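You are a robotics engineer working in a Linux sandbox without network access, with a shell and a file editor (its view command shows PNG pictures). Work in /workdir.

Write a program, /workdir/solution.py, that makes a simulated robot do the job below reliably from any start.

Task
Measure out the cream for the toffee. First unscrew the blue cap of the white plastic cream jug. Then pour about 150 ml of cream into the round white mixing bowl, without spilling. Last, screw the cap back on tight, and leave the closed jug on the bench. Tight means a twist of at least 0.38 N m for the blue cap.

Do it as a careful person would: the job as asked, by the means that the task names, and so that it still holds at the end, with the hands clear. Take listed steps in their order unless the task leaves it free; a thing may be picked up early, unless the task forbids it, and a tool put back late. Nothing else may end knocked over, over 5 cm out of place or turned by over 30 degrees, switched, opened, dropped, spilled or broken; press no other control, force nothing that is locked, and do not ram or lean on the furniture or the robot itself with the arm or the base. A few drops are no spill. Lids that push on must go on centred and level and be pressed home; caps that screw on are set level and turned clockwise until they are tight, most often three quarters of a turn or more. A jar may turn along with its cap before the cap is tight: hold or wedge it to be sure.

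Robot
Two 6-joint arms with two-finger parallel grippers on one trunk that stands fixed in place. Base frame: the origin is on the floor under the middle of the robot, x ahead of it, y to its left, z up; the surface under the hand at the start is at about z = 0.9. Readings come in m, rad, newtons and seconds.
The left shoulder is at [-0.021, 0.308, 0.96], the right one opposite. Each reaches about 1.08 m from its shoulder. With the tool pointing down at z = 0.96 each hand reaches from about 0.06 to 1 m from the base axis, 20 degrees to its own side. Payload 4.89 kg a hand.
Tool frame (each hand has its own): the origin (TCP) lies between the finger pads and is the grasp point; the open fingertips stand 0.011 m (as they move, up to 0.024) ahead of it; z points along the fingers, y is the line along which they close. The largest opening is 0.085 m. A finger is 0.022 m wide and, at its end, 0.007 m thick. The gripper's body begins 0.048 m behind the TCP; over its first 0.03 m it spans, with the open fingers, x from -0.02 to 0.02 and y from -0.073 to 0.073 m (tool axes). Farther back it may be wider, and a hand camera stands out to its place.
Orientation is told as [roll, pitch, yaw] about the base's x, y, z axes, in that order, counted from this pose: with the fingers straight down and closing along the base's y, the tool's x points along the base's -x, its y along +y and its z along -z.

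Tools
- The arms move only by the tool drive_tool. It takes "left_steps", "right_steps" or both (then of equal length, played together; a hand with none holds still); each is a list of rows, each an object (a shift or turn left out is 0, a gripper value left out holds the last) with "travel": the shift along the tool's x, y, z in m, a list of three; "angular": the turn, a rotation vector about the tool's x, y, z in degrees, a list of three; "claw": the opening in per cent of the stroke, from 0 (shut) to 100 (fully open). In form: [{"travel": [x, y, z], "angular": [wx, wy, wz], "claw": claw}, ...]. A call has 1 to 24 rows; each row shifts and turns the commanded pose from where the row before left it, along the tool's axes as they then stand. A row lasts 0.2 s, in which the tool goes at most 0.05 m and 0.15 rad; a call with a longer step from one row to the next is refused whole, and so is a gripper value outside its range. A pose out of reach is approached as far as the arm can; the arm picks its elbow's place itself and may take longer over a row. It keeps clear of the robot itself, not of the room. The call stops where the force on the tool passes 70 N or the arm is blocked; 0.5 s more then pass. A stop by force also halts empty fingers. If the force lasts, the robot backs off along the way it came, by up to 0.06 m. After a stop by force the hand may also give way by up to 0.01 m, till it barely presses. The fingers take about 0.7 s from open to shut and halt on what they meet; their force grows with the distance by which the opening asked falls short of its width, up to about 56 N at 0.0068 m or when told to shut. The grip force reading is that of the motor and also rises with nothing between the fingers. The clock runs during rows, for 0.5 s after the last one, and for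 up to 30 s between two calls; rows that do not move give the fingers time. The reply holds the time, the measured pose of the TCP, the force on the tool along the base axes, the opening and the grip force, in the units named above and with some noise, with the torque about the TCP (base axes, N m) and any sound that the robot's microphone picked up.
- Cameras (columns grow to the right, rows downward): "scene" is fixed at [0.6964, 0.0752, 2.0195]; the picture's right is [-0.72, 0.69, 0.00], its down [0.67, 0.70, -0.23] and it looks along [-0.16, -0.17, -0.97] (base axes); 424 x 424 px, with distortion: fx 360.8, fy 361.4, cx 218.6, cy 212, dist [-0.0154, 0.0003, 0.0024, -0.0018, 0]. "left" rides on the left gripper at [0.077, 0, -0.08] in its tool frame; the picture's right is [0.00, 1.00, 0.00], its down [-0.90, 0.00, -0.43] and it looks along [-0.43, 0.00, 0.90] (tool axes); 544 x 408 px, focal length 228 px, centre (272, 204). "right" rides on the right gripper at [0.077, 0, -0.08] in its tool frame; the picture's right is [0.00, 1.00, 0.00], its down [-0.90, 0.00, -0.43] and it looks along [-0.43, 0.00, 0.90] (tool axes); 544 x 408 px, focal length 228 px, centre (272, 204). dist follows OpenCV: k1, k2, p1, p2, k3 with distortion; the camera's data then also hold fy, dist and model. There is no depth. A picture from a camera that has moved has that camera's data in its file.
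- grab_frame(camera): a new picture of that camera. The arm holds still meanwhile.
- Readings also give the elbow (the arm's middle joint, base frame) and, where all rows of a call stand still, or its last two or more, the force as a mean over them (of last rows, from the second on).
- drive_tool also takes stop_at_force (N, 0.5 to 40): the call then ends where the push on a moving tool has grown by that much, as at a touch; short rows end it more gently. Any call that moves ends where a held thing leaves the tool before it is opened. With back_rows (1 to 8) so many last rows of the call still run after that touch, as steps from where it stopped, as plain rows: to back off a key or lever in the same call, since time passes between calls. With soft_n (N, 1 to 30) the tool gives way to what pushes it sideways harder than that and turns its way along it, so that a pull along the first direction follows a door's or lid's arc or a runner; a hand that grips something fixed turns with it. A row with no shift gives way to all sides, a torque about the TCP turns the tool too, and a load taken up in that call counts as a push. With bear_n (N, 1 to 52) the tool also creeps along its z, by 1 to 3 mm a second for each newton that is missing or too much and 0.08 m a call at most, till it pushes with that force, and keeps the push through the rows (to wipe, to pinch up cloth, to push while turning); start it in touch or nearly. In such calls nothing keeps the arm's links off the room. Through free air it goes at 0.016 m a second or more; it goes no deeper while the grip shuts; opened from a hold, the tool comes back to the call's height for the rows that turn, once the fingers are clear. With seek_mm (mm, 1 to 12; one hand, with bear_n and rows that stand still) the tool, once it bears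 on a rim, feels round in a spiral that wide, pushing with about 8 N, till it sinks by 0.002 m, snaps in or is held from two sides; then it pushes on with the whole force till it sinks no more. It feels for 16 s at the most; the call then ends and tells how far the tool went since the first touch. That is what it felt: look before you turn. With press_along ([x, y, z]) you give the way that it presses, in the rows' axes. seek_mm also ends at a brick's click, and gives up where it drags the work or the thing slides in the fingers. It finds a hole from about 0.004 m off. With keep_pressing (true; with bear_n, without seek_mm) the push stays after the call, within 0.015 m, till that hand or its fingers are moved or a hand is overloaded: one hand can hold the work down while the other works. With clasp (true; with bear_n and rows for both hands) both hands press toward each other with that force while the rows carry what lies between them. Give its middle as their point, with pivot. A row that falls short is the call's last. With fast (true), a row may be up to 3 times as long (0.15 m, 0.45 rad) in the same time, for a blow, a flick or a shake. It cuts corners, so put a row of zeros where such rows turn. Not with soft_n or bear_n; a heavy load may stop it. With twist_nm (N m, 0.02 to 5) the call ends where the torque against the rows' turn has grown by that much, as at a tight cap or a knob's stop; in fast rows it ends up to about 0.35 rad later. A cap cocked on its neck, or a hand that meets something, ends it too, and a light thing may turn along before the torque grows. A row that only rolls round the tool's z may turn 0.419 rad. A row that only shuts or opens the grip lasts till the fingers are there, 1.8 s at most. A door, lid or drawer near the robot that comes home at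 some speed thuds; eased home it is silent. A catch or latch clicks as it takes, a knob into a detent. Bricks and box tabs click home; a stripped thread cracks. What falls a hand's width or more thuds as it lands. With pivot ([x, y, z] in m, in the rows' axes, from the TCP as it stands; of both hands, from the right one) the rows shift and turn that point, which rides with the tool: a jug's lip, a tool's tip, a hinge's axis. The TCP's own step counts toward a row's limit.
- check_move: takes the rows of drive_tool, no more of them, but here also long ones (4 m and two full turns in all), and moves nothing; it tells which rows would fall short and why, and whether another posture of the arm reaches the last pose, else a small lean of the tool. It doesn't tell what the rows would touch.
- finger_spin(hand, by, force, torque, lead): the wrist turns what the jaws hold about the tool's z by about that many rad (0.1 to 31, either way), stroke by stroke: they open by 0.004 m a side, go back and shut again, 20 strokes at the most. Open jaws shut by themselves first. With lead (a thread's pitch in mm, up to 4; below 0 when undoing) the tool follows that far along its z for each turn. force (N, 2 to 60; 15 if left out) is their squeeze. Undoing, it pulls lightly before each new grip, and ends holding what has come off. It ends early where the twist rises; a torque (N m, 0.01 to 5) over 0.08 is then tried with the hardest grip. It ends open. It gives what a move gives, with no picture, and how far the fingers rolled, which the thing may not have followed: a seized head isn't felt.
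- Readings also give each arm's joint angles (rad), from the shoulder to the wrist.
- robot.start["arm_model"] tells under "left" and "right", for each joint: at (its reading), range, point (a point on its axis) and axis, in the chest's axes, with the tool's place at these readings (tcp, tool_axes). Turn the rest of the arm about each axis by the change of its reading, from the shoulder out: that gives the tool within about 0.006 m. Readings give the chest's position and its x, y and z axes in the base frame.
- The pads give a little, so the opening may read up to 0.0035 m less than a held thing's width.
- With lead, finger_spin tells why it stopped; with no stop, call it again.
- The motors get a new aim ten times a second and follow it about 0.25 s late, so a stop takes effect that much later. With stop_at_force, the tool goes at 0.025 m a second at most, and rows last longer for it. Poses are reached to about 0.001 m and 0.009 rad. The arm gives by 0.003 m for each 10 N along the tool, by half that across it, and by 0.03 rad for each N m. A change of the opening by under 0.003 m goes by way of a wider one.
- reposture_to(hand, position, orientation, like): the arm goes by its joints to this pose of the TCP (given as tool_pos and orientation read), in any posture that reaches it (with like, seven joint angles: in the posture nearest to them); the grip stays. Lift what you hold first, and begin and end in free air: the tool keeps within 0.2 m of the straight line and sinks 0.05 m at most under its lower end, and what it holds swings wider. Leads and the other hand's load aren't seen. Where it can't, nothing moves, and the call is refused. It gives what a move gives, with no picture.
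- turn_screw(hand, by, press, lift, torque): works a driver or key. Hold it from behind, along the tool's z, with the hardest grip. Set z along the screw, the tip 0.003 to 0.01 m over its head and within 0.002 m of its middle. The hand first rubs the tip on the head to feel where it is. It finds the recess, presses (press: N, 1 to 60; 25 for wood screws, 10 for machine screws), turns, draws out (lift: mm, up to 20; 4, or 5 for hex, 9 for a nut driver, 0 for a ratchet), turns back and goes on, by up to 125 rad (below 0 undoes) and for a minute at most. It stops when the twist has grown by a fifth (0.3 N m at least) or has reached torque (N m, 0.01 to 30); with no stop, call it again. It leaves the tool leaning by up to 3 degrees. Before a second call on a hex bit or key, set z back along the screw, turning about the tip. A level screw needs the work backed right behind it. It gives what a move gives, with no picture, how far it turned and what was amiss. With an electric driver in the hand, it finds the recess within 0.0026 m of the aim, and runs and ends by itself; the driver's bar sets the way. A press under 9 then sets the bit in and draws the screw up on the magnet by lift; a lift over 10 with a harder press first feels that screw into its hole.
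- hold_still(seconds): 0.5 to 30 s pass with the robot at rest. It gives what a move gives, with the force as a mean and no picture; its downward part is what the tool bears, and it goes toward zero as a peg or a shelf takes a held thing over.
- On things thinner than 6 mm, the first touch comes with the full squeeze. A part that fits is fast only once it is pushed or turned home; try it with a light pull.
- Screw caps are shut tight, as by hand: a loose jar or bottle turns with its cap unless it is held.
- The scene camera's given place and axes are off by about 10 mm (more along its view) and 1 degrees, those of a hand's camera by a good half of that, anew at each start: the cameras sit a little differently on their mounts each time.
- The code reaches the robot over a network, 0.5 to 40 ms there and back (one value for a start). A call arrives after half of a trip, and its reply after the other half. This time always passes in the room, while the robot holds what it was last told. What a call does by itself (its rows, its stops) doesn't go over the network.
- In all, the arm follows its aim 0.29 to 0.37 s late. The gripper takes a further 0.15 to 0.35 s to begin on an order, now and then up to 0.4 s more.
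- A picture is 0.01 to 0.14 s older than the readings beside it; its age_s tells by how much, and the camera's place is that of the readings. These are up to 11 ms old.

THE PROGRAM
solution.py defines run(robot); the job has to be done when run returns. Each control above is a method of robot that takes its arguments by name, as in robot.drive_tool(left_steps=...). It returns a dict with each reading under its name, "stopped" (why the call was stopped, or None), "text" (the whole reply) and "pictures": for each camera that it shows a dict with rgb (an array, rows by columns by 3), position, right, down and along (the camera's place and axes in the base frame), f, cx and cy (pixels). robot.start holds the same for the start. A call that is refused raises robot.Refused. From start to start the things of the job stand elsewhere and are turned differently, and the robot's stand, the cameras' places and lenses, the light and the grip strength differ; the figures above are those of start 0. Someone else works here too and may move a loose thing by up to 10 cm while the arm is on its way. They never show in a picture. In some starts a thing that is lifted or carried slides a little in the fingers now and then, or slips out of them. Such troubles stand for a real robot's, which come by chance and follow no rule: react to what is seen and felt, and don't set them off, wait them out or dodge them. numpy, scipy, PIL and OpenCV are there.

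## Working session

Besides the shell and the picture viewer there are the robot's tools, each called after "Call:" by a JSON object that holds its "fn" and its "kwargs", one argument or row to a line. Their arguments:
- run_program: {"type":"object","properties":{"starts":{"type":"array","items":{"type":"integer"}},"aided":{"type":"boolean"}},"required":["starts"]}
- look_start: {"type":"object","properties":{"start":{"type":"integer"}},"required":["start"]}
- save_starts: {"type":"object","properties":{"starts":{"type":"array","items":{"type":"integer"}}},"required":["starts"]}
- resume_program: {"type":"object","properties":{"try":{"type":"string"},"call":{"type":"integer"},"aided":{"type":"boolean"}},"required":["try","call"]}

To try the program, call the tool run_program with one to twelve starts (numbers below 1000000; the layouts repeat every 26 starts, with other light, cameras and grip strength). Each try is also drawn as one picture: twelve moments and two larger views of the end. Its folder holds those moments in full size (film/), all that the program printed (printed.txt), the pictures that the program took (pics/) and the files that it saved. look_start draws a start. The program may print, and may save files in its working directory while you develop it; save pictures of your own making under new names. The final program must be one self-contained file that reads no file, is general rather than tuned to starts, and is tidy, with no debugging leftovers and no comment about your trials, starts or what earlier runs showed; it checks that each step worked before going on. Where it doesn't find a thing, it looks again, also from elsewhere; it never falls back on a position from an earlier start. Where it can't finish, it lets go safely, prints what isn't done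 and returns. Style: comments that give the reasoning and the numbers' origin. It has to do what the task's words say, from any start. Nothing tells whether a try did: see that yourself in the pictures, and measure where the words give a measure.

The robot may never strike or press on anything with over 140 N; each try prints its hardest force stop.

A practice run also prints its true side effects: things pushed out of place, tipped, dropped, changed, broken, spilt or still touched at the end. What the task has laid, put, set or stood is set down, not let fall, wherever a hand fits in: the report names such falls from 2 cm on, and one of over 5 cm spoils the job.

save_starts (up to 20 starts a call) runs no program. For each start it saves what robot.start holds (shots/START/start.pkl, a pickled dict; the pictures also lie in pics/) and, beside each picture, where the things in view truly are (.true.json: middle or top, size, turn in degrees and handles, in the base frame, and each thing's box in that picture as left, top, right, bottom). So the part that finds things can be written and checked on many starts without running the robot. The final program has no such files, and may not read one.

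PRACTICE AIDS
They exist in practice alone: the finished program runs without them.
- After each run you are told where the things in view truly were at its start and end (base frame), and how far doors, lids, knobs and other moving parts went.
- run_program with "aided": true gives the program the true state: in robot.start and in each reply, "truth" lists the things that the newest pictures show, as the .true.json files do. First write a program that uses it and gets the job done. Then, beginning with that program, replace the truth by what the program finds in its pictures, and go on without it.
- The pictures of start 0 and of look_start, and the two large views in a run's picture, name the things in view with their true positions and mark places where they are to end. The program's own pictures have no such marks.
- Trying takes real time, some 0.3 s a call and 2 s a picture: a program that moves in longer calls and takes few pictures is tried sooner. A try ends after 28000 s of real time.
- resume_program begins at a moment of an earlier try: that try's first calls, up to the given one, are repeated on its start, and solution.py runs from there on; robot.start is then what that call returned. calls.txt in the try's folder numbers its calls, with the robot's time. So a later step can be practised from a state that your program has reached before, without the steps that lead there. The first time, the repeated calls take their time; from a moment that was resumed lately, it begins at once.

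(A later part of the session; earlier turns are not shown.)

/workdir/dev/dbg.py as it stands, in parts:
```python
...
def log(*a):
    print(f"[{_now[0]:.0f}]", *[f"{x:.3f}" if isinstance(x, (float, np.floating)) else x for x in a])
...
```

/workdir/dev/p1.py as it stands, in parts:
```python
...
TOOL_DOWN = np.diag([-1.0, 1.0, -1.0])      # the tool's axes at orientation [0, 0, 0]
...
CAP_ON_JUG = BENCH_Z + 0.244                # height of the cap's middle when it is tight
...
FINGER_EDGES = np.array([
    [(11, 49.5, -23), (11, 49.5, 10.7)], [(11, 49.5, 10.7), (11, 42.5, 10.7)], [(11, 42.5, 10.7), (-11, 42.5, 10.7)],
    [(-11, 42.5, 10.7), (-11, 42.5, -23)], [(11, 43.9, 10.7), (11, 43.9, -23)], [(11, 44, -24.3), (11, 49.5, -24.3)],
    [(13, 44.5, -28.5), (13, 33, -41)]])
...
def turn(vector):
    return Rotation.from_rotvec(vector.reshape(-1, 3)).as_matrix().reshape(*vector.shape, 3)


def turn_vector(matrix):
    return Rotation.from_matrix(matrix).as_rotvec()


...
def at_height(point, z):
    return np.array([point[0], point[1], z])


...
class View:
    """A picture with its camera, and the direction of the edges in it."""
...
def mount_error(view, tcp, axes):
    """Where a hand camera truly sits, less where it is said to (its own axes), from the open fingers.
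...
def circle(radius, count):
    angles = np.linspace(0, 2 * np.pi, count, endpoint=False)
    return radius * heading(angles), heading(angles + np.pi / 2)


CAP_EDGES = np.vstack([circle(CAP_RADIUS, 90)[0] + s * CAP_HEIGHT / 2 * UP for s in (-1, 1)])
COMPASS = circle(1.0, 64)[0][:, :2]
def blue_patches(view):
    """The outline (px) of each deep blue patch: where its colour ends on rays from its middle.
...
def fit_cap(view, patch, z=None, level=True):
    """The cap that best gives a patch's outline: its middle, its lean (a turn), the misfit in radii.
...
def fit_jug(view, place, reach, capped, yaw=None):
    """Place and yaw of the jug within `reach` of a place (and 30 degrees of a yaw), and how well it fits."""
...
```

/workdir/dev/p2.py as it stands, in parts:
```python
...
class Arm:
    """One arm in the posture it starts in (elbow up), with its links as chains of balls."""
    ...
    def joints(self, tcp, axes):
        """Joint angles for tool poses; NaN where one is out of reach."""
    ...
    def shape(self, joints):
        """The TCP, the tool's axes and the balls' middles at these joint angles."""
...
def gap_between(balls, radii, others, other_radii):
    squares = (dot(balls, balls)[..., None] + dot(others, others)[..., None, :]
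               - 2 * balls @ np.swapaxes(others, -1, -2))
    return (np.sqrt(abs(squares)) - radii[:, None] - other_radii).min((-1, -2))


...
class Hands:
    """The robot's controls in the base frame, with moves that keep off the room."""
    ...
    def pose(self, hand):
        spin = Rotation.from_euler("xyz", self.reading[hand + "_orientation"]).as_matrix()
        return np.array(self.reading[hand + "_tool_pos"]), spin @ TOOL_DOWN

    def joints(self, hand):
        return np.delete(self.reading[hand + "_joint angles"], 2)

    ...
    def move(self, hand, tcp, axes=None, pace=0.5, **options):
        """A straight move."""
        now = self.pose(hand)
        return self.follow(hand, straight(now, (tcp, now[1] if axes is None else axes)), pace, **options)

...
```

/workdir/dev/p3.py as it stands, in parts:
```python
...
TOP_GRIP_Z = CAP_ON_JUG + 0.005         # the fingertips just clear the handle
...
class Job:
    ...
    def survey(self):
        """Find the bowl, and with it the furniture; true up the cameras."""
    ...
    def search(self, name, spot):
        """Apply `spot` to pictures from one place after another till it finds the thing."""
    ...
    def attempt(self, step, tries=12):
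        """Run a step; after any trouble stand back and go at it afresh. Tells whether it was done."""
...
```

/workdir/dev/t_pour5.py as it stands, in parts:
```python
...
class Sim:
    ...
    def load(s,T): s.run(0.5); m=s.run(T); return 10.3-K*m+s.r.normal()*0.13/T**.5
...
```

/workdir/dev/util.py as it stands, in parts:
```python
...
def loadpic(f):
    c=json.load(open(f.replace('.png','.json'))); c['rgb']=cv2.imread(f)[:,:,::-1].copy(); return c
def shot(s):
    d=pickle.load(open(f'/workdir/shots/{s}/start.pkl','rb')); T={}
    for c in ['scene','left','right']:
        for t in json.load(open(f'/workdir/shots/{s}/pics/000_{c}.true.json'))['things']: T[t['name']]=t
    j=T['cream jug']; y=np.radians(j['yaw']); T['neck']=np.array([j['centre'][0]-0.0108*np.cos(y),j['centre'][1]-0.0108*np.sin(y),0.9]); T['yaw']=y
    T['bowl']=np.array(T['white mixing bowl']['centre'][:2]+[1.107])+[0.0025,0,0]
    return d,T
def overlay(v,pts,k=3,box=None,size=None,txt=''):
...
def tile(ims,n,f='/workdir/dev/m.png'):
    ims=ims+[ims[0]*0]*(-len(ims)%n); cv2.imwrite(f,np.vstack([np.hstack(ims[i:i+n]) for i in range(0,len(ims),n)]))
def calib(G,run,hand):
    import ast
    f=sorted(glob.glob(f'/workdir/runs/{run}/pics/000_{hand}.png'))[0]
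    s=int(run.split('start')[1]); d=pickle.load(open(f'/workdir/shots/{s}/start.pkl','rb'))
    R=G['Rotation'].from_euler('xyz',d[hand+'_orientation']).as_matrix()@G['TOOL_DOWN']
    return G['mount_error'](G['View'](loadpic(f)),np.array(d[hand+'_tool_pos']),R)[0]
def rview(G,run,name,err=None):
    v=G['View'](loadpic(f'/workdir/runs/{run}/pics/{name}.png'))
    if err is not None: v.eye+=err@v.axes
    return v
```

View /workdir/runs/030_start3016/film.png

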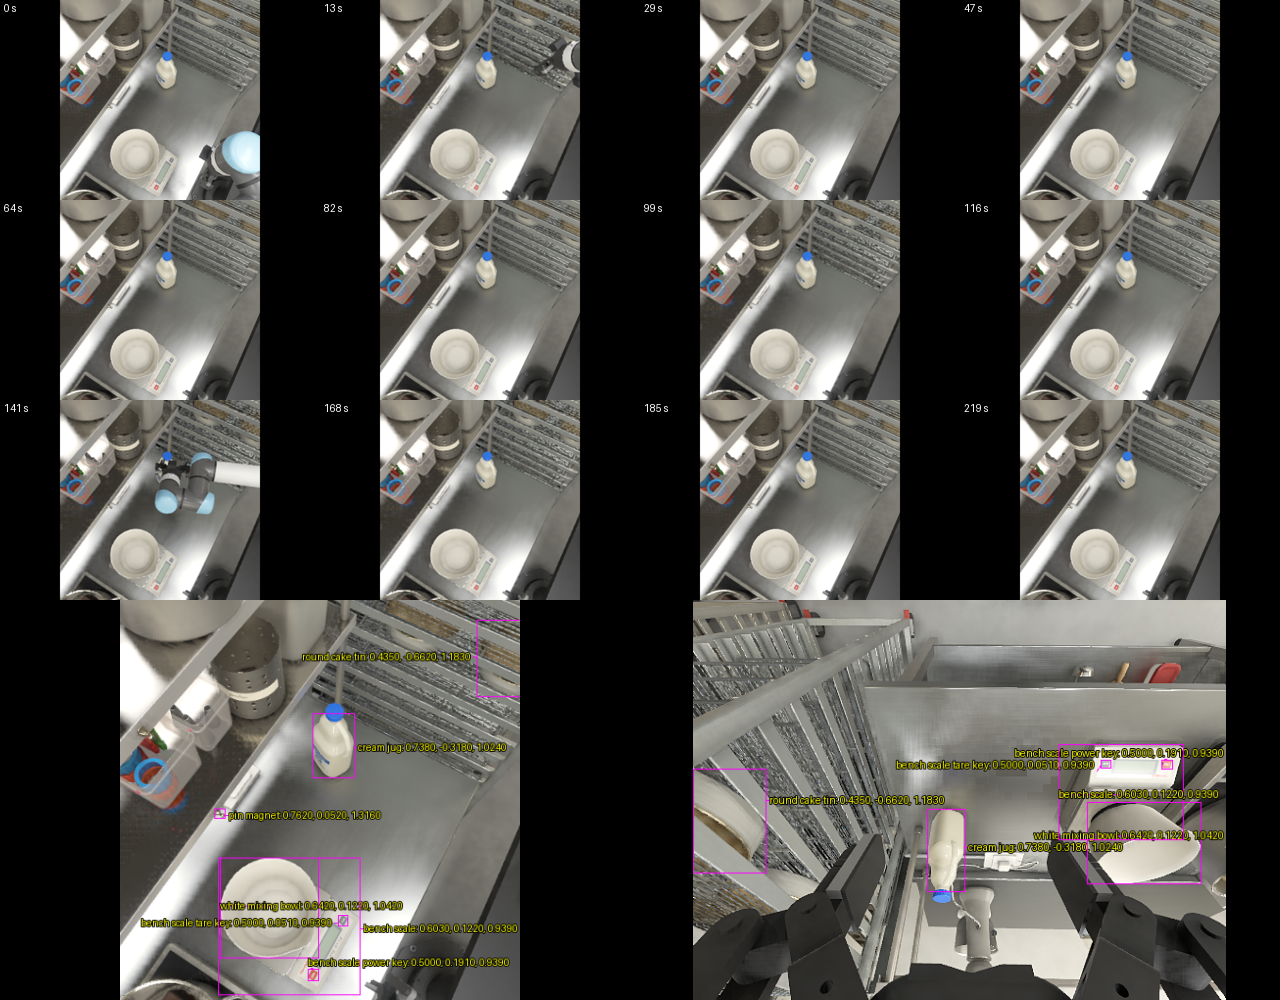

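```bash
cd /workdir/dev; cat > t15.py <<'E'
from util import *
G={}; exec(open('p1.py').read()+open('p2.py').read()+open('p3.py').read(),G); globals().update({k:v for k,v in G.items() if k!='log'})
run='030_start3016'
p=loadpic(f'/workdir/runs/{run}/pics/002_right.png')
def toolpose(p):
    A=np.array([p['right'],p['down'],p['along']]); C=np.array([[0,1,0],[-0.9025,0,-0.4307],[-0.4307,0,0.9025]]); R=A.T@C
    return np.array(p['position'])-R@[0.077,0,-0.08],R
d,T=shot(0)
print(d['right_tool_pos'],toolpose(p)[0])
err,sc=mount_error(View(p),np.array(d['right_tool_pos']),TOOL_DOWN); print(err,sc)
ims=[]
v=View(p); v.eye+=err@v.axes
pts=np.vstack([np.linspace(a,b,14) for a,b in FINGER_EDGES]); pts=np.vstack([pts,pts*[1,-1,1]])/1000@TOOL_DOWN.T+d['right_tool_pos']
ims.append(overlay(v,pts,k=2)[300:700])
for n in ('012','026','041'):
    v=rview(G,run,n+'_right',err); print('eye',v.eye,'along',v.axes[2])
    for pa in blue_patches(v):
        f=fit_cap(v,pa,CAP_ON_JUG); g=fit_cap(v,pa); print(n,f[0],f[2],g[0],g[2])
        if n=='012' and f[2]<0.16: ims.append(overlay(v,f[0]+CAP_EDGES,k=2)[100:600]); print(fit_jug(v,f[0],0.008,True,T['yaw']))
print(T['neck'])
cv2.imwrite('m.png',np.vstack(ims))
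E
python3 t15.py
```

```text
[0.3703, -0.2967, 1.3167] [ 0.3404 -0.3305  1.3827]
[ 0.0084 -0.0063  0.0186] 0.19050100259842623
eye [ 0.6513 -0.1684  1.1648] along [ 0.4245 -0.9016 -0.083 ]
012 [ 0.7238 -0.2852  1.1439] 0.39144323331700204 [ 0.7613 -0.3289  1.1305] 0.02248679303108101
eye [ 0.665  -0.1888  1.1592] along [ 0.3783 -0.9236 -0.0629]
026 [ 0.7248 -0.2884  1.1439] 0.4293860802159046 [ 0.7621 -0.3307  1.1313] 0.019058450730036734
eye [ 0.6594 -0.1932  1.1648] along [ 0.3837 -0.9209 -0.0696]
041 [ 0.7292 -0.2967  1.1439] 0.36610631489328527 [ 0.7623 -0.3316  1.1313] 0.01825904058410649
[ 0.7477 -0.3227  0.9   ]
```

View /workdir/dev/m.png

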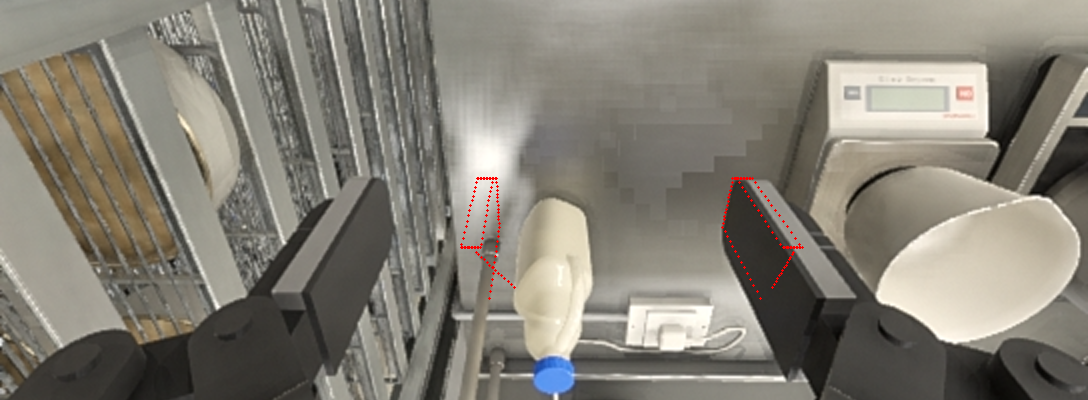

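Call:
{"fn": "save_starts", "kwargs": {
  "starts": [3016,3021,3018,3030]
}}

```text
shots/3016: start.pkl, pics/000_scene.true.json, pics/000_right.true.json, pics/000_left.true.json
shots/3021: start.pkl, pics/000_scene.true.json, pics/000_right.true.json, pics/000_left.true.json
shots/3018: start.pkl, pics/000_scene.true.json, pics/000_right.true.json, pics/000_left.true.json
shots/3030: start.pkl, pics/000_scene.true.json, pics/000_right.true.json, pics/000_left.true.json
```

```bash
cd /workdir/dev; sed -i 's/shot(0)/shot(3016)/' t15.py; python3 t15.py; python3 -c "
from util import *
d,T=shot(3016); print(d['right_orientation'],d['pictures']['right']['f'],d['pictures']['right']['rgb'].shape)"
```

```text
[0.341, -0.3299, 1.383] [ 0.3404 -0.3305  1.3827]
[-0.0024  0.0045  0.003 ] 0.5427876061064774
eye [ 0.6367 -0.1592  1.1782] along [ 0.4245 -0.9016 -0.083 ]
012 [ 0.7465 -0.3195  1.1439] 0.022776847473539304 [ 0.7467 -0.3198  1.1439] 0.022487321759875535
(array([ 0.75 , -0.324,  0.9  ]), np.float64(2.652900463031381), np.float64(0.6862511148800688))
eye [ 0.6501 -0.1788  1.1716] along [ 0.3783 -0.9236 -0.0629]
026 [ 0.7469 -0.3205  1.1439] 0.019784647865709735 [ 0.7472 -0.3208  1.1438] 0.019058480070892482
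eye [ 0.6445 -0.1835  1.1774] along [ 0.3837 -0.9209 -0.0696]
041 [ 0.7473 -0.3217  1.144 ] 0.018371435353528098 [ 0.7474 -0.3218  1.1439] 0.018258963019933704
[ 0.7477 -0.3227  0.9   ]
[0.0, 0.0, 0.0] 228.1 (408, 544, 3)
```

View /workdir/dev/m.png

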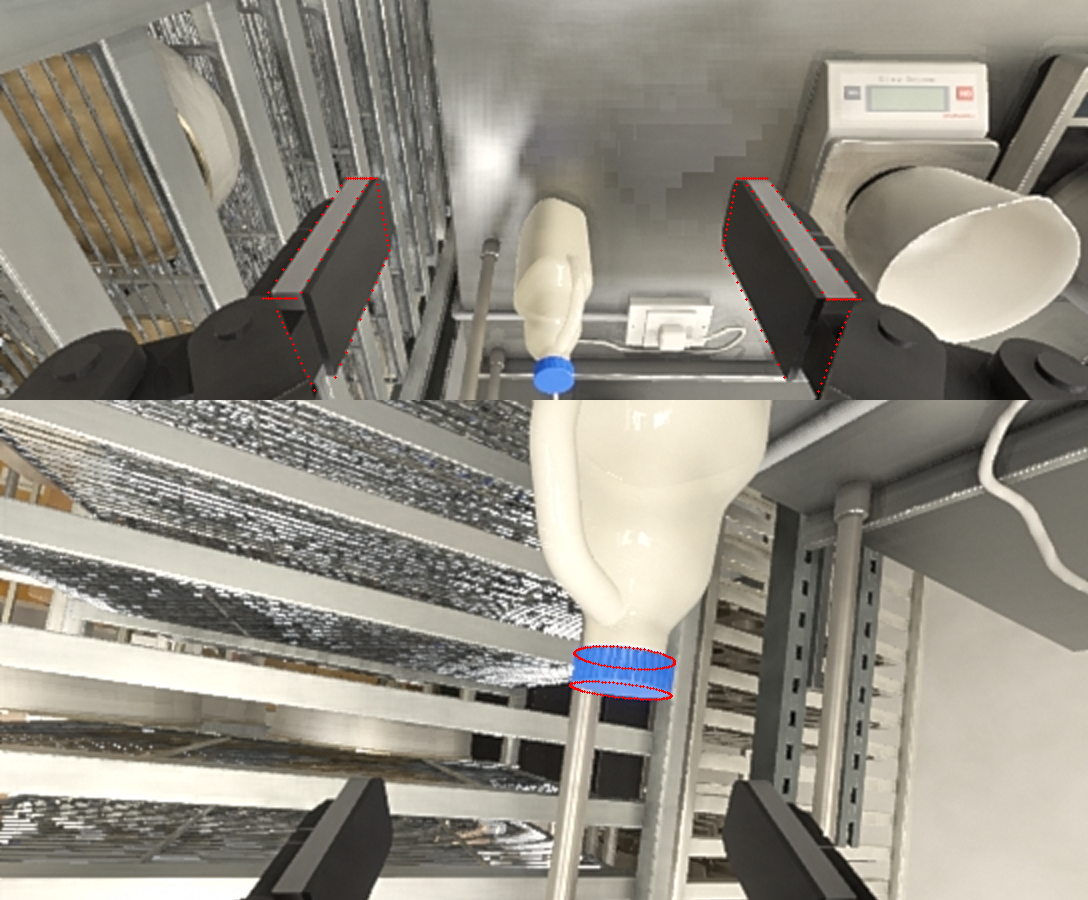

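```bash
cd /workdir/dev; cat > x4.py <<'E'

def _run(robot):
    job = Job(robot); h = job.hands
    job.survey()
    _f = h.follow
    def follow(hand, path, pace=1.0, **o):
        r = _f(hand, path, pace, **o)
        p = h.pose(hand)
        log("follow", hand, path[0][-1], "miss", p[0] - path[0][-1], turn_vector(p[1] @ path[1][-1].T), "q", h.joints(hand), "wanted", h.arms[hand].joints(path[0][-1], path[1][-1]))
        log([l for l in h.reading["text"].split("\n") if not l.startswith(("left", "right", "chest", "t:", "truth"))])
        return r
    h.follow = follow
    _t = job.take
    def take(hand, w):
        tcp, axes = h.pose(hand)
        print(robot.check_move(**{hand + "_steps": [{"travel": ((at_height(job.place, TOP_GRIP_Z) - tcp) @ axes).tolist()}]})["text"][-900:])
        _t(hand, w)
    job.take = take
    job.attempt(job.unscrew, 1)
E
cat p1.py p2.py p3.py dbg.py x4.py > ../solution.py
```

```text
(no output)
```

Call:
{"fn": "run_program", "kwargs": {
  "starts": [3016],
  "aided": true
}}

```text
start 3016: the program ran to its end; ended at 22 s after 18 calls; force stops 0; side effects: none; picture: runs/032_start3016/film.png
truly, at the start (base frame, m): cream jug middle [0.738, -0.318, 1.024], turned 154.0 degrees; white mixing bowl middle [0.642, 0.122, 1.042], turned 180.0 degrees; pin magnet middle [0.762, 0.052, 1.316], turned 0.0 degrees; bench scale tare key middle [0.5, 0.051, 0.939], slid to -0.0 (shut 0.0, open 0.002); round cake tin middle [0.435, -0.662, 1.183], turned -140.0 degrees; bench scale power key middle [0.5, 0.191, 0.939], slid to -0.0 (shut 0.0, open 0.002)
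truly, at the end (base frame, m): cream jug middle [0.738, -0.318, 1.024], turned 154.0 degrees; white mixing bowl middle [0.642, 0.122, 1.042], turned 180.0 degrees; blue cap middle [0.748, -0.323, 1.144], turned 154.0 degrees; perforated utensil pot middle [0.841, -0.17, 1.399], turned -163.0 degrees; piping nozzle middle [0.865, -0.079, 1.36], turned 180.0 degrees; piping nozzle middle [0.853, -0.046, 1.36], turned 180.0 degrees; nozzle tub middle [0.885, -0.062, 1.383], turned -180.0 degrees; piping nozzle middle [0.885, -0.046, 1.36], turned 180.0 degrees; deep steel tub middle [0.922, -0.322, 1.429], turned 180.0 degrees; pin magnet middle [0.762, 0.052, 1.316], turned 0.0 degrees; piping nozzle middle [0.915, -0.05, 1.36], turned 180.0 degrees; hob power key middle [0.487, 0.337, 0.964], slid to -0.0 (shut 0.0, open 0.002); mixer plug middle [0.95, -0.12, 0.932], turned -180.0 degrees; bench scale power key middle [0.5, 0.191, 0.939], slid to -0.0 (shut 0.0, open 0.002); fluted cutter middle [0.865, 0.065, 1.35], turned -180.0 degrees; butter piece middle [0.619, 0.401, 1.059], turned -168.0 degrees
truly, parts that move: bench scale tare key slides from 0 (shut) to 2 (open) mm: -0 at the start, -0 to -0 on the way, -0 at the end; bench scale power key slides from 0 (shut) to 2 (open) mm: -0 at the start, -0 to -0 on the way, -0 at the end; hob power key slides from 0 (shut) to 2 (open) mm: -0 at the start, -0 to -0 on the way, -0 at the end; hob plus key slides from 0 (shut) to 2 (open) mm: -0 at the start, -0 to -0 on the way, -0 at the end; hob minus key slides from 0 (shut) to 2 (open) mm: -0 at the start, -0 to -0 on the way, -0 at the end
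 0
[5] bowl [0.631 0.124 1.107] [0.663 0.114 1.107] [0.662 0.114 1.107] 0.739 [0.632 0.124 0.9  ]
[5]     true cream jug [0.738, -0.318, 1.024] 154.000 0
[5] spot_cap [(array([ 0.7328, -0.3274,  1.144 ]), np.float64(0.042)), (array([1.0485, 0.0212, 1.144 ]), np.float64(0.523)), (array([0.9204, 0.0504, 1.144 ]), np.float64(0.895))]
[5] spot_jug [ 0.7363 -0.3299  0.9   ] 2.723 0.806 [0.8058]
[5] plan right 1.591 0.034 [135.   65.   89.5]
[5] plan left 2.864 0.031 [165.  50.   0.]
[8] follow left [0.412 0.204 1.32 ] miss [-0.0015  0.0005  0.0017] [-0.    -0.003 -0.006] q [ 0.286 -0.36   1.543  1.571  1.679  0.258] wanted [ 0.2875 -0.3548  1.5411  1.5714  1.6814  0.2659]
[8] []
[16] follow right [ 0.7104 -0.2622  1.1828] miss [-0.0244  0.0116  0.017 ] [0.035  0.1527 0.0805] q [0.38  0.37  1.29  1.656 2.618 1.429] wanted [0.3658 0.4282 1.3001 1.7299 2.7053 1.5691]
[16] []
[16]     true cream jug [0.738, -0.318, 1.024] 154.000 0
[16]     true blue cap [0.748, -0.323, 1.144] 154.000 0
[16] spot_cap [(array([ 0.7461, -0.3194,  1.1438]), np.float64(0.023))]
[16] check_jug [ 0.7461 -0.3194  1.1438] [ 0.7491 -0.3239  0.9   ] 152.000 0.710 was [ 0.7363 -0.3299  0.9   ] 156.000
[17] follow right [ 0.7315 -0.2814  1.168 ] miss [-0.045   0.03    0.0313] [0.0344 0.1535 0.0807] q [0.379 0.372 1.29  1.662 2.618 1.424] wanted [0.3281 0.459  1.3141 1.8552 2.7037 1.4801]
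[17] []
[17] follow right [ 0.7461 -0.3194  1.149 ] miss [-0.0596  0.0681  0.0503] [0.0344 0.1535 0.0807] q [0.379 0.37  1.29  1.662 2.618 1.424] wanted [0.2673 0.469  1.3821 2.0604 2.6948 1.3395]
[17] []
[18] follow right [ 0.7461 -0.3194  1.149 ] miss [-0.0596  0.0681  0.0503] [0.0344 0.1535 0.0807] q [0.379 0.372 1.29  1.662 2.618 1.424] wanted [0.2673 0.469  1.3821 2.0604 2.6948 1.3395]
[18] []
[19] follow right [ 0.7461 -0.3194  1.149 ] miss [-0.0596  0.068   0.0503] [0.0344 0.1535 0.0807] q [0.379 0.372 1.29  1.662 2.618 1.424] wanted [0.2673 0.469  1.3821 2.0604 2.6948 1.3395]
[19] []
[20] follow right [ 0.7461 -0.3194  1.149 ] miss [-0.0596  0.0681  0.0503] [0.0344 0.1535 0.0807] q [0.379 0.372 1.29  1.662 2.618 1.424] wanted [0.2673 0.469  1.3821 2.0604 2.6948 1.3395]
[20] []
right hand would fall short: row 1 (row 1: the arm would meet the robot's body; short by 0.103 m and 0.0 rad; no clear posture reaches the last pose from here; it does with the tool turned by [-0.087, 0.105, -0.227] rad about the base axes)
unscrew: the right hand shut to 0.000 m instead of 0.043 m
[22] END real 56.070 cpu 6.997
```

View /workdir/runs/030_start3021/film.png

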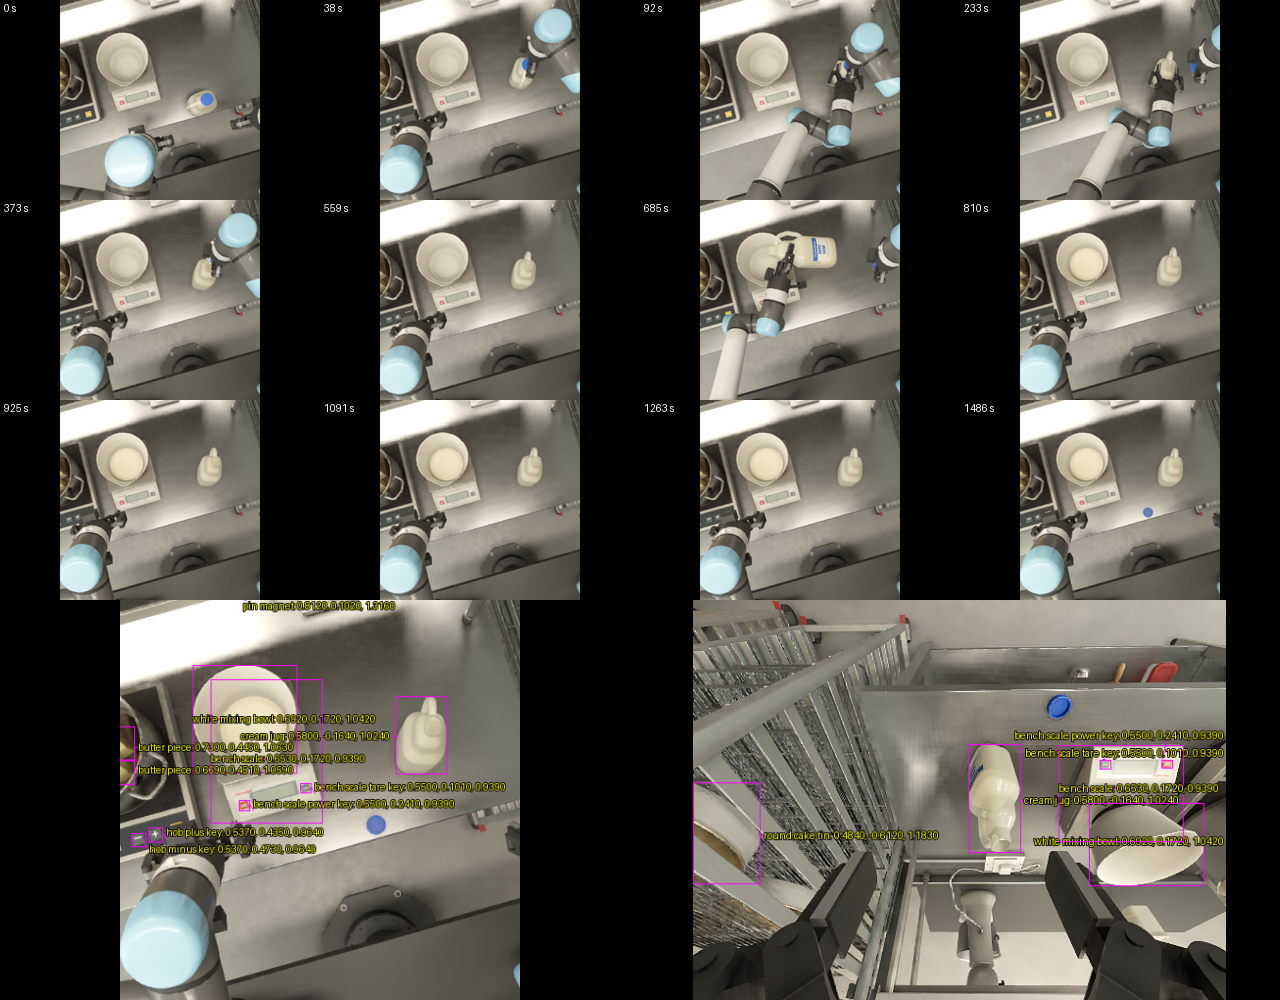

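```bash
cd /workdir/dev; cat > t16.py <<'E'
from util import *
G={}; exec(open('p1.py').read()+open('p2.py').read()+open('p3.py').read(),G); globals().update({k:v for k,v in G.items() if k!='log'})
run='030_start3021'; err=calib(G,run,'right')
def toolpose(p):
    A=np.array([p['right'],p['down'],p['along']]); C=np.array([[0,1,0],[-0.9025,0,-0.4307],[-0.4307,0,0.9025]]); R=A.T@C
    return np.array(p['position'])-R@[0.077,0,-0.08],R
ims=[]
for n in ('100','109','133','162','211','241','261','318','325','344','359','498'):
    v=rview(G,run,n+'_right',err); t,R=toolpose(loadpic(f'/workdir/runs/{run}/pics/{n}_right.png'))
    arcs=abs(COMPASS[:,1])>=0.55; pts=t[None]
    for pa in blue_patches(v):
        f=fit_cap(v,pa[arcs],level=False)
        if np.linalg.norm(f[0]-t)<0.06: print(n,(f[0]-t)@R*1000,f[1]@R,round(f[2],3)); pts=f[0]+CAP_EDGES@turn(f[1]).T
    ims.append(overlay(v,pts,k=1,box=(140,190,410,408),txt=n))
tile(ims,4)
E
python3 t16.py
```

```text
100 [1.3905 0.2587 4.937 ] [ 0.0219  0.0151 -0.0001] 0.005
109 [1.2937 0.2296 0.2708] [ 0.0182  0.0237 -0.0001] 0.007
133 [ -5.3263  -1.6397 -17.7485] [ 0.3421  0.3894 -0.0004] 0.122
133 [-14.5615  19.6619  -3.0456] [-1.4333  0.308  -0.0036] 0.652
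162 [ -4.994   -1.9478 -16.1888] [ 0.3642  0.4293 -0.0005] 0.218
211 [ -4.118   -6.0584 -15.5016] [0.4389 0.4403 0.0008] 0.179
241 [ -6.5655  -6.7471 -13.4666] [ 0.4386  0.4292 -0.0017] 0.193
261 [ -2.4538  -6.3422 -15.9649] [0.4531 0.4721 0.0007] 0.149
318 [ -2.8635  -7.8117 -18.4525] [1.1299 0.3293 0.0014] 0.245
318 [-20.5486   6.2447  -0.1417] [-0.8506  0.6093 -0.0006] 0.338
325 [  0.077   -6.7668 -20.4412] [1.134  0.2836 0.0014] 0.264
325 [-21.6068   7.2145   2.1574] [-0.4344  0.4354 -0.0001] 0.409
344 [ -6.3324  -8.1358 -11.6585] [0.4685 0.4555 0.0013] 0.204
344 [-21.7379   5.9969   2.1127] [-0.4147  0.4943  0.0026] 0.504
359 [  1.3567  -8.5887 -18.425 ] [ 0.9351  0.424  -0.0061] 0.231
359 [-21.2739   7.2988   3.358 ] [-1.051   0.6383  0.0063] 0.391
498 [ -4.3568  -7.5203 -12.3104] [0.3854 0.4649 0.0012] 0.227
498 [-11.3423  -3.2441 -16.4312] [-0.6983 -0.2141 -0.0003] 0.459
```

View /workdir/dev/m.png

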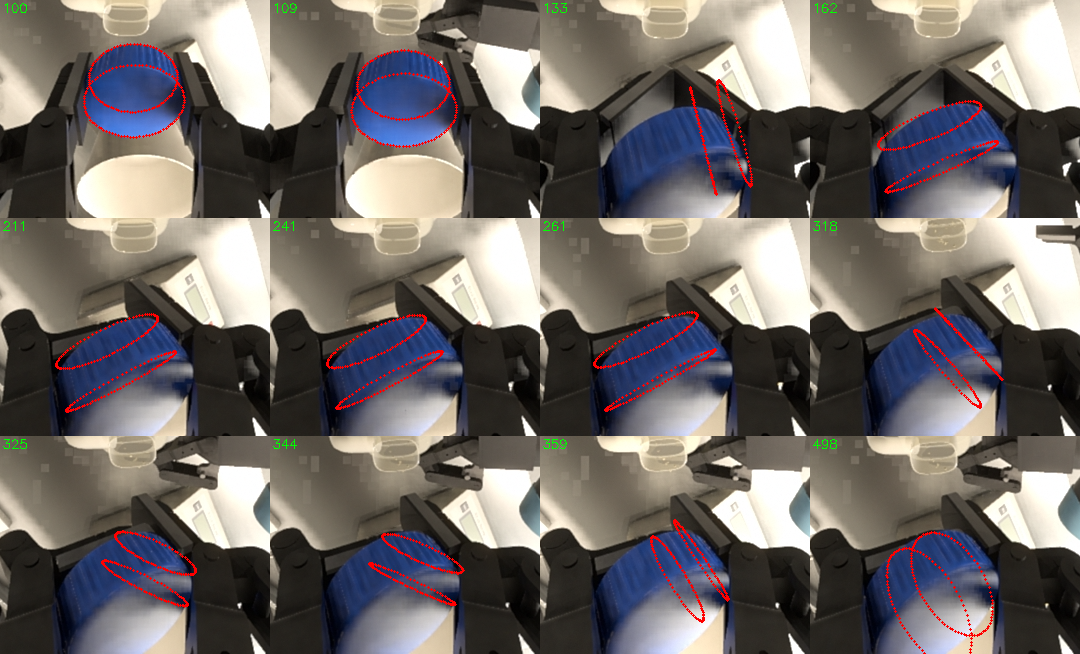

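```bash
cd /workdir/dev; python3 -c "
from util import *
d,T=shot(3016); print(np.array(d['arm_model']['right']['range']).T)"; python3 - <<'E'
import re
for l in open('/workdir/runs/027_start16/trace.txt'):
    t=float(l.split()[0])
    if 168<t<184:
        m=re.search(r"\('l', (.*?)\) ",l)
        print(l.split("('l'")[0][:60], m.group(1))
E
cat > x5.py <<'E'

def _run(robot):
    import pickle
    h = Hands(robot); arm = h.arms["right"]; q0 = h.joints("right"); r = np.random.default_rng(0); out = []
    h.move("left", h.pose("left")[0] + [-0.05, 0.4, 0], pace=1)
    for n in range(260):
        q = np.array([-0.1, 0.2, 1.2, r.uniform(-0.6, 3.2), r.uniform(0.35, 2.79) if n % 2 else r.choice([0.35, 2.79]), r.uniform(-3, 3)])
        qs = np.linspace(q0, q, 25); tcps, axes, _ = arm.shape(qs); turns = Rotation.from_matrix(axes)
        rows = [{"travel": shift.tolist(), "angular": spin.tolist()} for shift, spin in
                zip(turns[:-1].inv().apply(np.diff(tcps, axis=0)), (turns[:-1].inv() * turns[1:]).as_rotvec(True))]
        o = robot.check_move(right_steps=rows)
        if n < 4: print({k: str(v)[:400] for k, v in o.items() if k != "truth"})
        out.append((qs, o["text"]))
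    pickle.dump(out, open("checks.pkl", "wb"))
E
cat p1.py p2.py p3.py dbg.py x5.py > ../solution.py
```

```text
[[-2.9671 -1.6581  0.      0.0349 -1.1519 -2.9671 -3.0543]
 [ 2.9671  1.9548  0.      2.8623  4.7648  2.9671  3.0543]]
172.5 hold_still {'seconds': 20}  [0.5281, -0.125, 1.1064], [-0.007, -1.227, -0.342], [0.01, -0.02, -10.33], [-0.01, -0.04, 0.03], 0.0582
177.1 drive_tool {'left_steps': 23, 'stop_at_force': 6}  [0.5718, -0.0585, 1.1484], [-1.164, -0.876, 0.798], [1.0, 1.1, -10.4], [0.59, -0.11, 0.02], 0.0576
178.6 hold_still {'seconds': 1}  [0.5717, -0.059, 1.1484], [-1.164, -0.876, 0.798], [0.11, 0.13, -10.41], [0.58, -0.14, 0.0], 0.0576
182.9 drive_tool {'left_steps': 12, 'stop_at_force': 6}  [0.5266, -0.1259, 1.107], [-0.012, -1.229, -0.339], [-0.3, -0.2, -10.6], [-0.07, 0.04, -0.01], 0.0576
183.9 hold_still {'seconds': 0.5}  [0.5267, -0.1257, 1.1071], [-0.012, -1.229, -0.339], [-0.13, 0.19, -10.36], [-0.11, 0.04, 0.01], 0.0576
```

Call:
{"fn": "run_program", "kwargs": {
  "starts": [3016],
  "aided": true
}}

```text
start 3016: the program ran to its end; ended at 13 s after 261 calls; force stops 0; side effects: none; picture: runs/033_start3016/film.png
truly, at the start (base frame, m): cream jug middle [0.738, -0.318, 1.024], turned 154.0 degrees; white mixing bowl middle [0.642, 0.122, 1.042], turned 180.0 degrees; pin magnet middle [0.762, 0.052, 1.316], turned 0.0 degrees; bench scale tare key middle [0.5, 0.051, 0.939], slid to -0.0 (shut 0.0, open 0.002); round cake tin middle [0.435, -0.662, 1.183], turned -140.0 degrees; bench scale power key middle [0.5, 0.191, 0.939], slid to -0.0 (shut 0.0, open 0.002)
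truly, at the end (base frame, m): cream jug middle [0.738, -0.318, 1.024], turned 154.0 degrees; white mixing bowl middle [0.642, 0.122, 1.042], turned 180.0 degrees; butter piece middle [0.61, 0.488, 1.066], turned -180.0 degrees; hob minus key middle [0.487, 0.423, 0.964], slid to -0.0 (shut 0.0, open 0.002); hob plus key middle [0.487, 0.385, 0.964], slid to -0.0 (shut 0.0, open 0.002); butter piece middle [0.619, 0.401, 1.059], turned -168.0 degrees; round cake tin middle [0.435, -0.662, 1.183], turned -140.0 degrees; hob power key middle [0.487, 0.337, 0.964], slid to -0.0 (shut 0.0, open 0.002); butter piece middle [0.672, 0.453, 1.058], turned -166.0 degrees; butter piece middle [0.68, 0.395, 1.063], turned -162.0 degrees
truly, parts that move: bench scale tare key slides from 0 (shut) to 2 (open) mm: -0 at the start, -0 to -0 on the way, -0 at the end; bench scale power key slides from 0 (shut) to 2 (open) mm: -0 at the start, -0 to -0 on the way, -0 at the end; hob minus key slides from 0 (shut) to 2 (open) mm: -0 at the start, -0 to -0 on the way, -0 at the end; hob plus key slides from 0 (shut) to 2 (open) mm: -0 at the start, -0 to -0 on the way, -0 at the end; hob power key slides from 0 (shut) to 2 (open) mm: -0 at the start, -0 to -0 on the way, -0 at the end
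{'stopped': 'None', 'text': "right hand would fall short: row 21, 22, 23, 24 (row 21: the arm would meet the robot's body; short by 0.011 m and 0.105 rad; another posture of the arm reaches the last pose)", 'right hand would fall short': "row 21, 22, 23, 24 (row 21: the arm would meet the robot's body; short by 0.011 m and 0.105 rad; another posture of the arm reaches the last pose)", 'pictures': '{}'}
{'stopped': 'None', 'text': "right hand would fall short: row 15, 16, 17, 18, 19, 20, 21, 22, 23, 24 (row 15: the arm would meet the robot's body; short by 0.009 m and 0.105 rad; no clear posture reaches the last pose from here; it does with the tool turned by [-0.157, 0.209, 0.035] rad about the base axes)", 'right hand would fall short': "row 15, 16, 17, 18, 19, 20, 21, 22, 23, 24 (row 15: the arm would meet the robot's body; short by 0.009 m and 0.105 rad; no clear posture reaches the last pose from here; it does with the tool turned by [-0.157, 0.209, 0.035] rad about the base axes)", 'pictures': '{}'}
{'stopped': 'None', 'text': 'every row is in reach', 'every row is in reach': '', 'pictures': '{}'}
{'stopped': 'None', 'text': 'every row is in reach', 'every row is in reach': '', 'pictures': '{}'}
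[3] END real 66.959 cpu 1.350
```

```bash
cd /workdir/dev; cat > t17.py <<'E'
from util import *
import re,collections
G={}; exec(open('p1.py').read()+open('p2.py').read()+open('p3.py').read(),G); globals().update({k:v for k,v in G.items() if k!='log'})
d,T=shot(3016); arm=Arm(d,'right'); out=pickle.load(open('/workdir/runs/033_start3016/checks.pkl','rb'))
ok=[];bad=[];why=collections.Counter()
for qs,t in out:
    m=re.search(r"\(row (\d+): (.*?);",t); k=int(m.group(1)) if m else 25
    ok+=list(qs[:k])
    if m: bad.append(qs[k]); why[m.group(2)]+=1
ok,bad=np.array(ok),np.array(bad); print(why)
def sg(q):
    b=arm.shape(q)[2]; return gap_between(b[...,Arm.GRIPPER,:],Arm.RADII[Arm.GRIPPER],b[...,Arm.NEAR_LINKS,:],Arm.RADII[Arm.NEAR_LINKS])
print('ok gaps',np.percentile(sg(ok),[0,1,5,20,50,100]),'bad',np.percentile(sg(bad),[0,20,50,80,100]))
im=np.full((500,1260,3),255,np.uint8)
for Q,c,r in ((ok,(0,160,0),1),(bad,(0,0,255),3)):
    for q in Q:
        y=int(q[4]*150)+10; cv2.circle(im,(int(q[5]*100)+320,y),r,c,-1); cv2.circle(im,(int(q[3]*150)+760,y),r,c,-1)
for a in (0.5236,2.618): cv2.line(im,(0,int(a*150)+10),(1260,int(a*150)+10),(255,0,0))
cv2.imwrite('m.png',im)
E
python3 t17.py
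```

```text
Counter({"the arm would meet the robot's body": 47})
ok gaps [-0.0517  0.0043  0.0385  0.0846  0.1176  0.2176] bad [-0.0547  0.      0.051   0.1132  0.1275]
```

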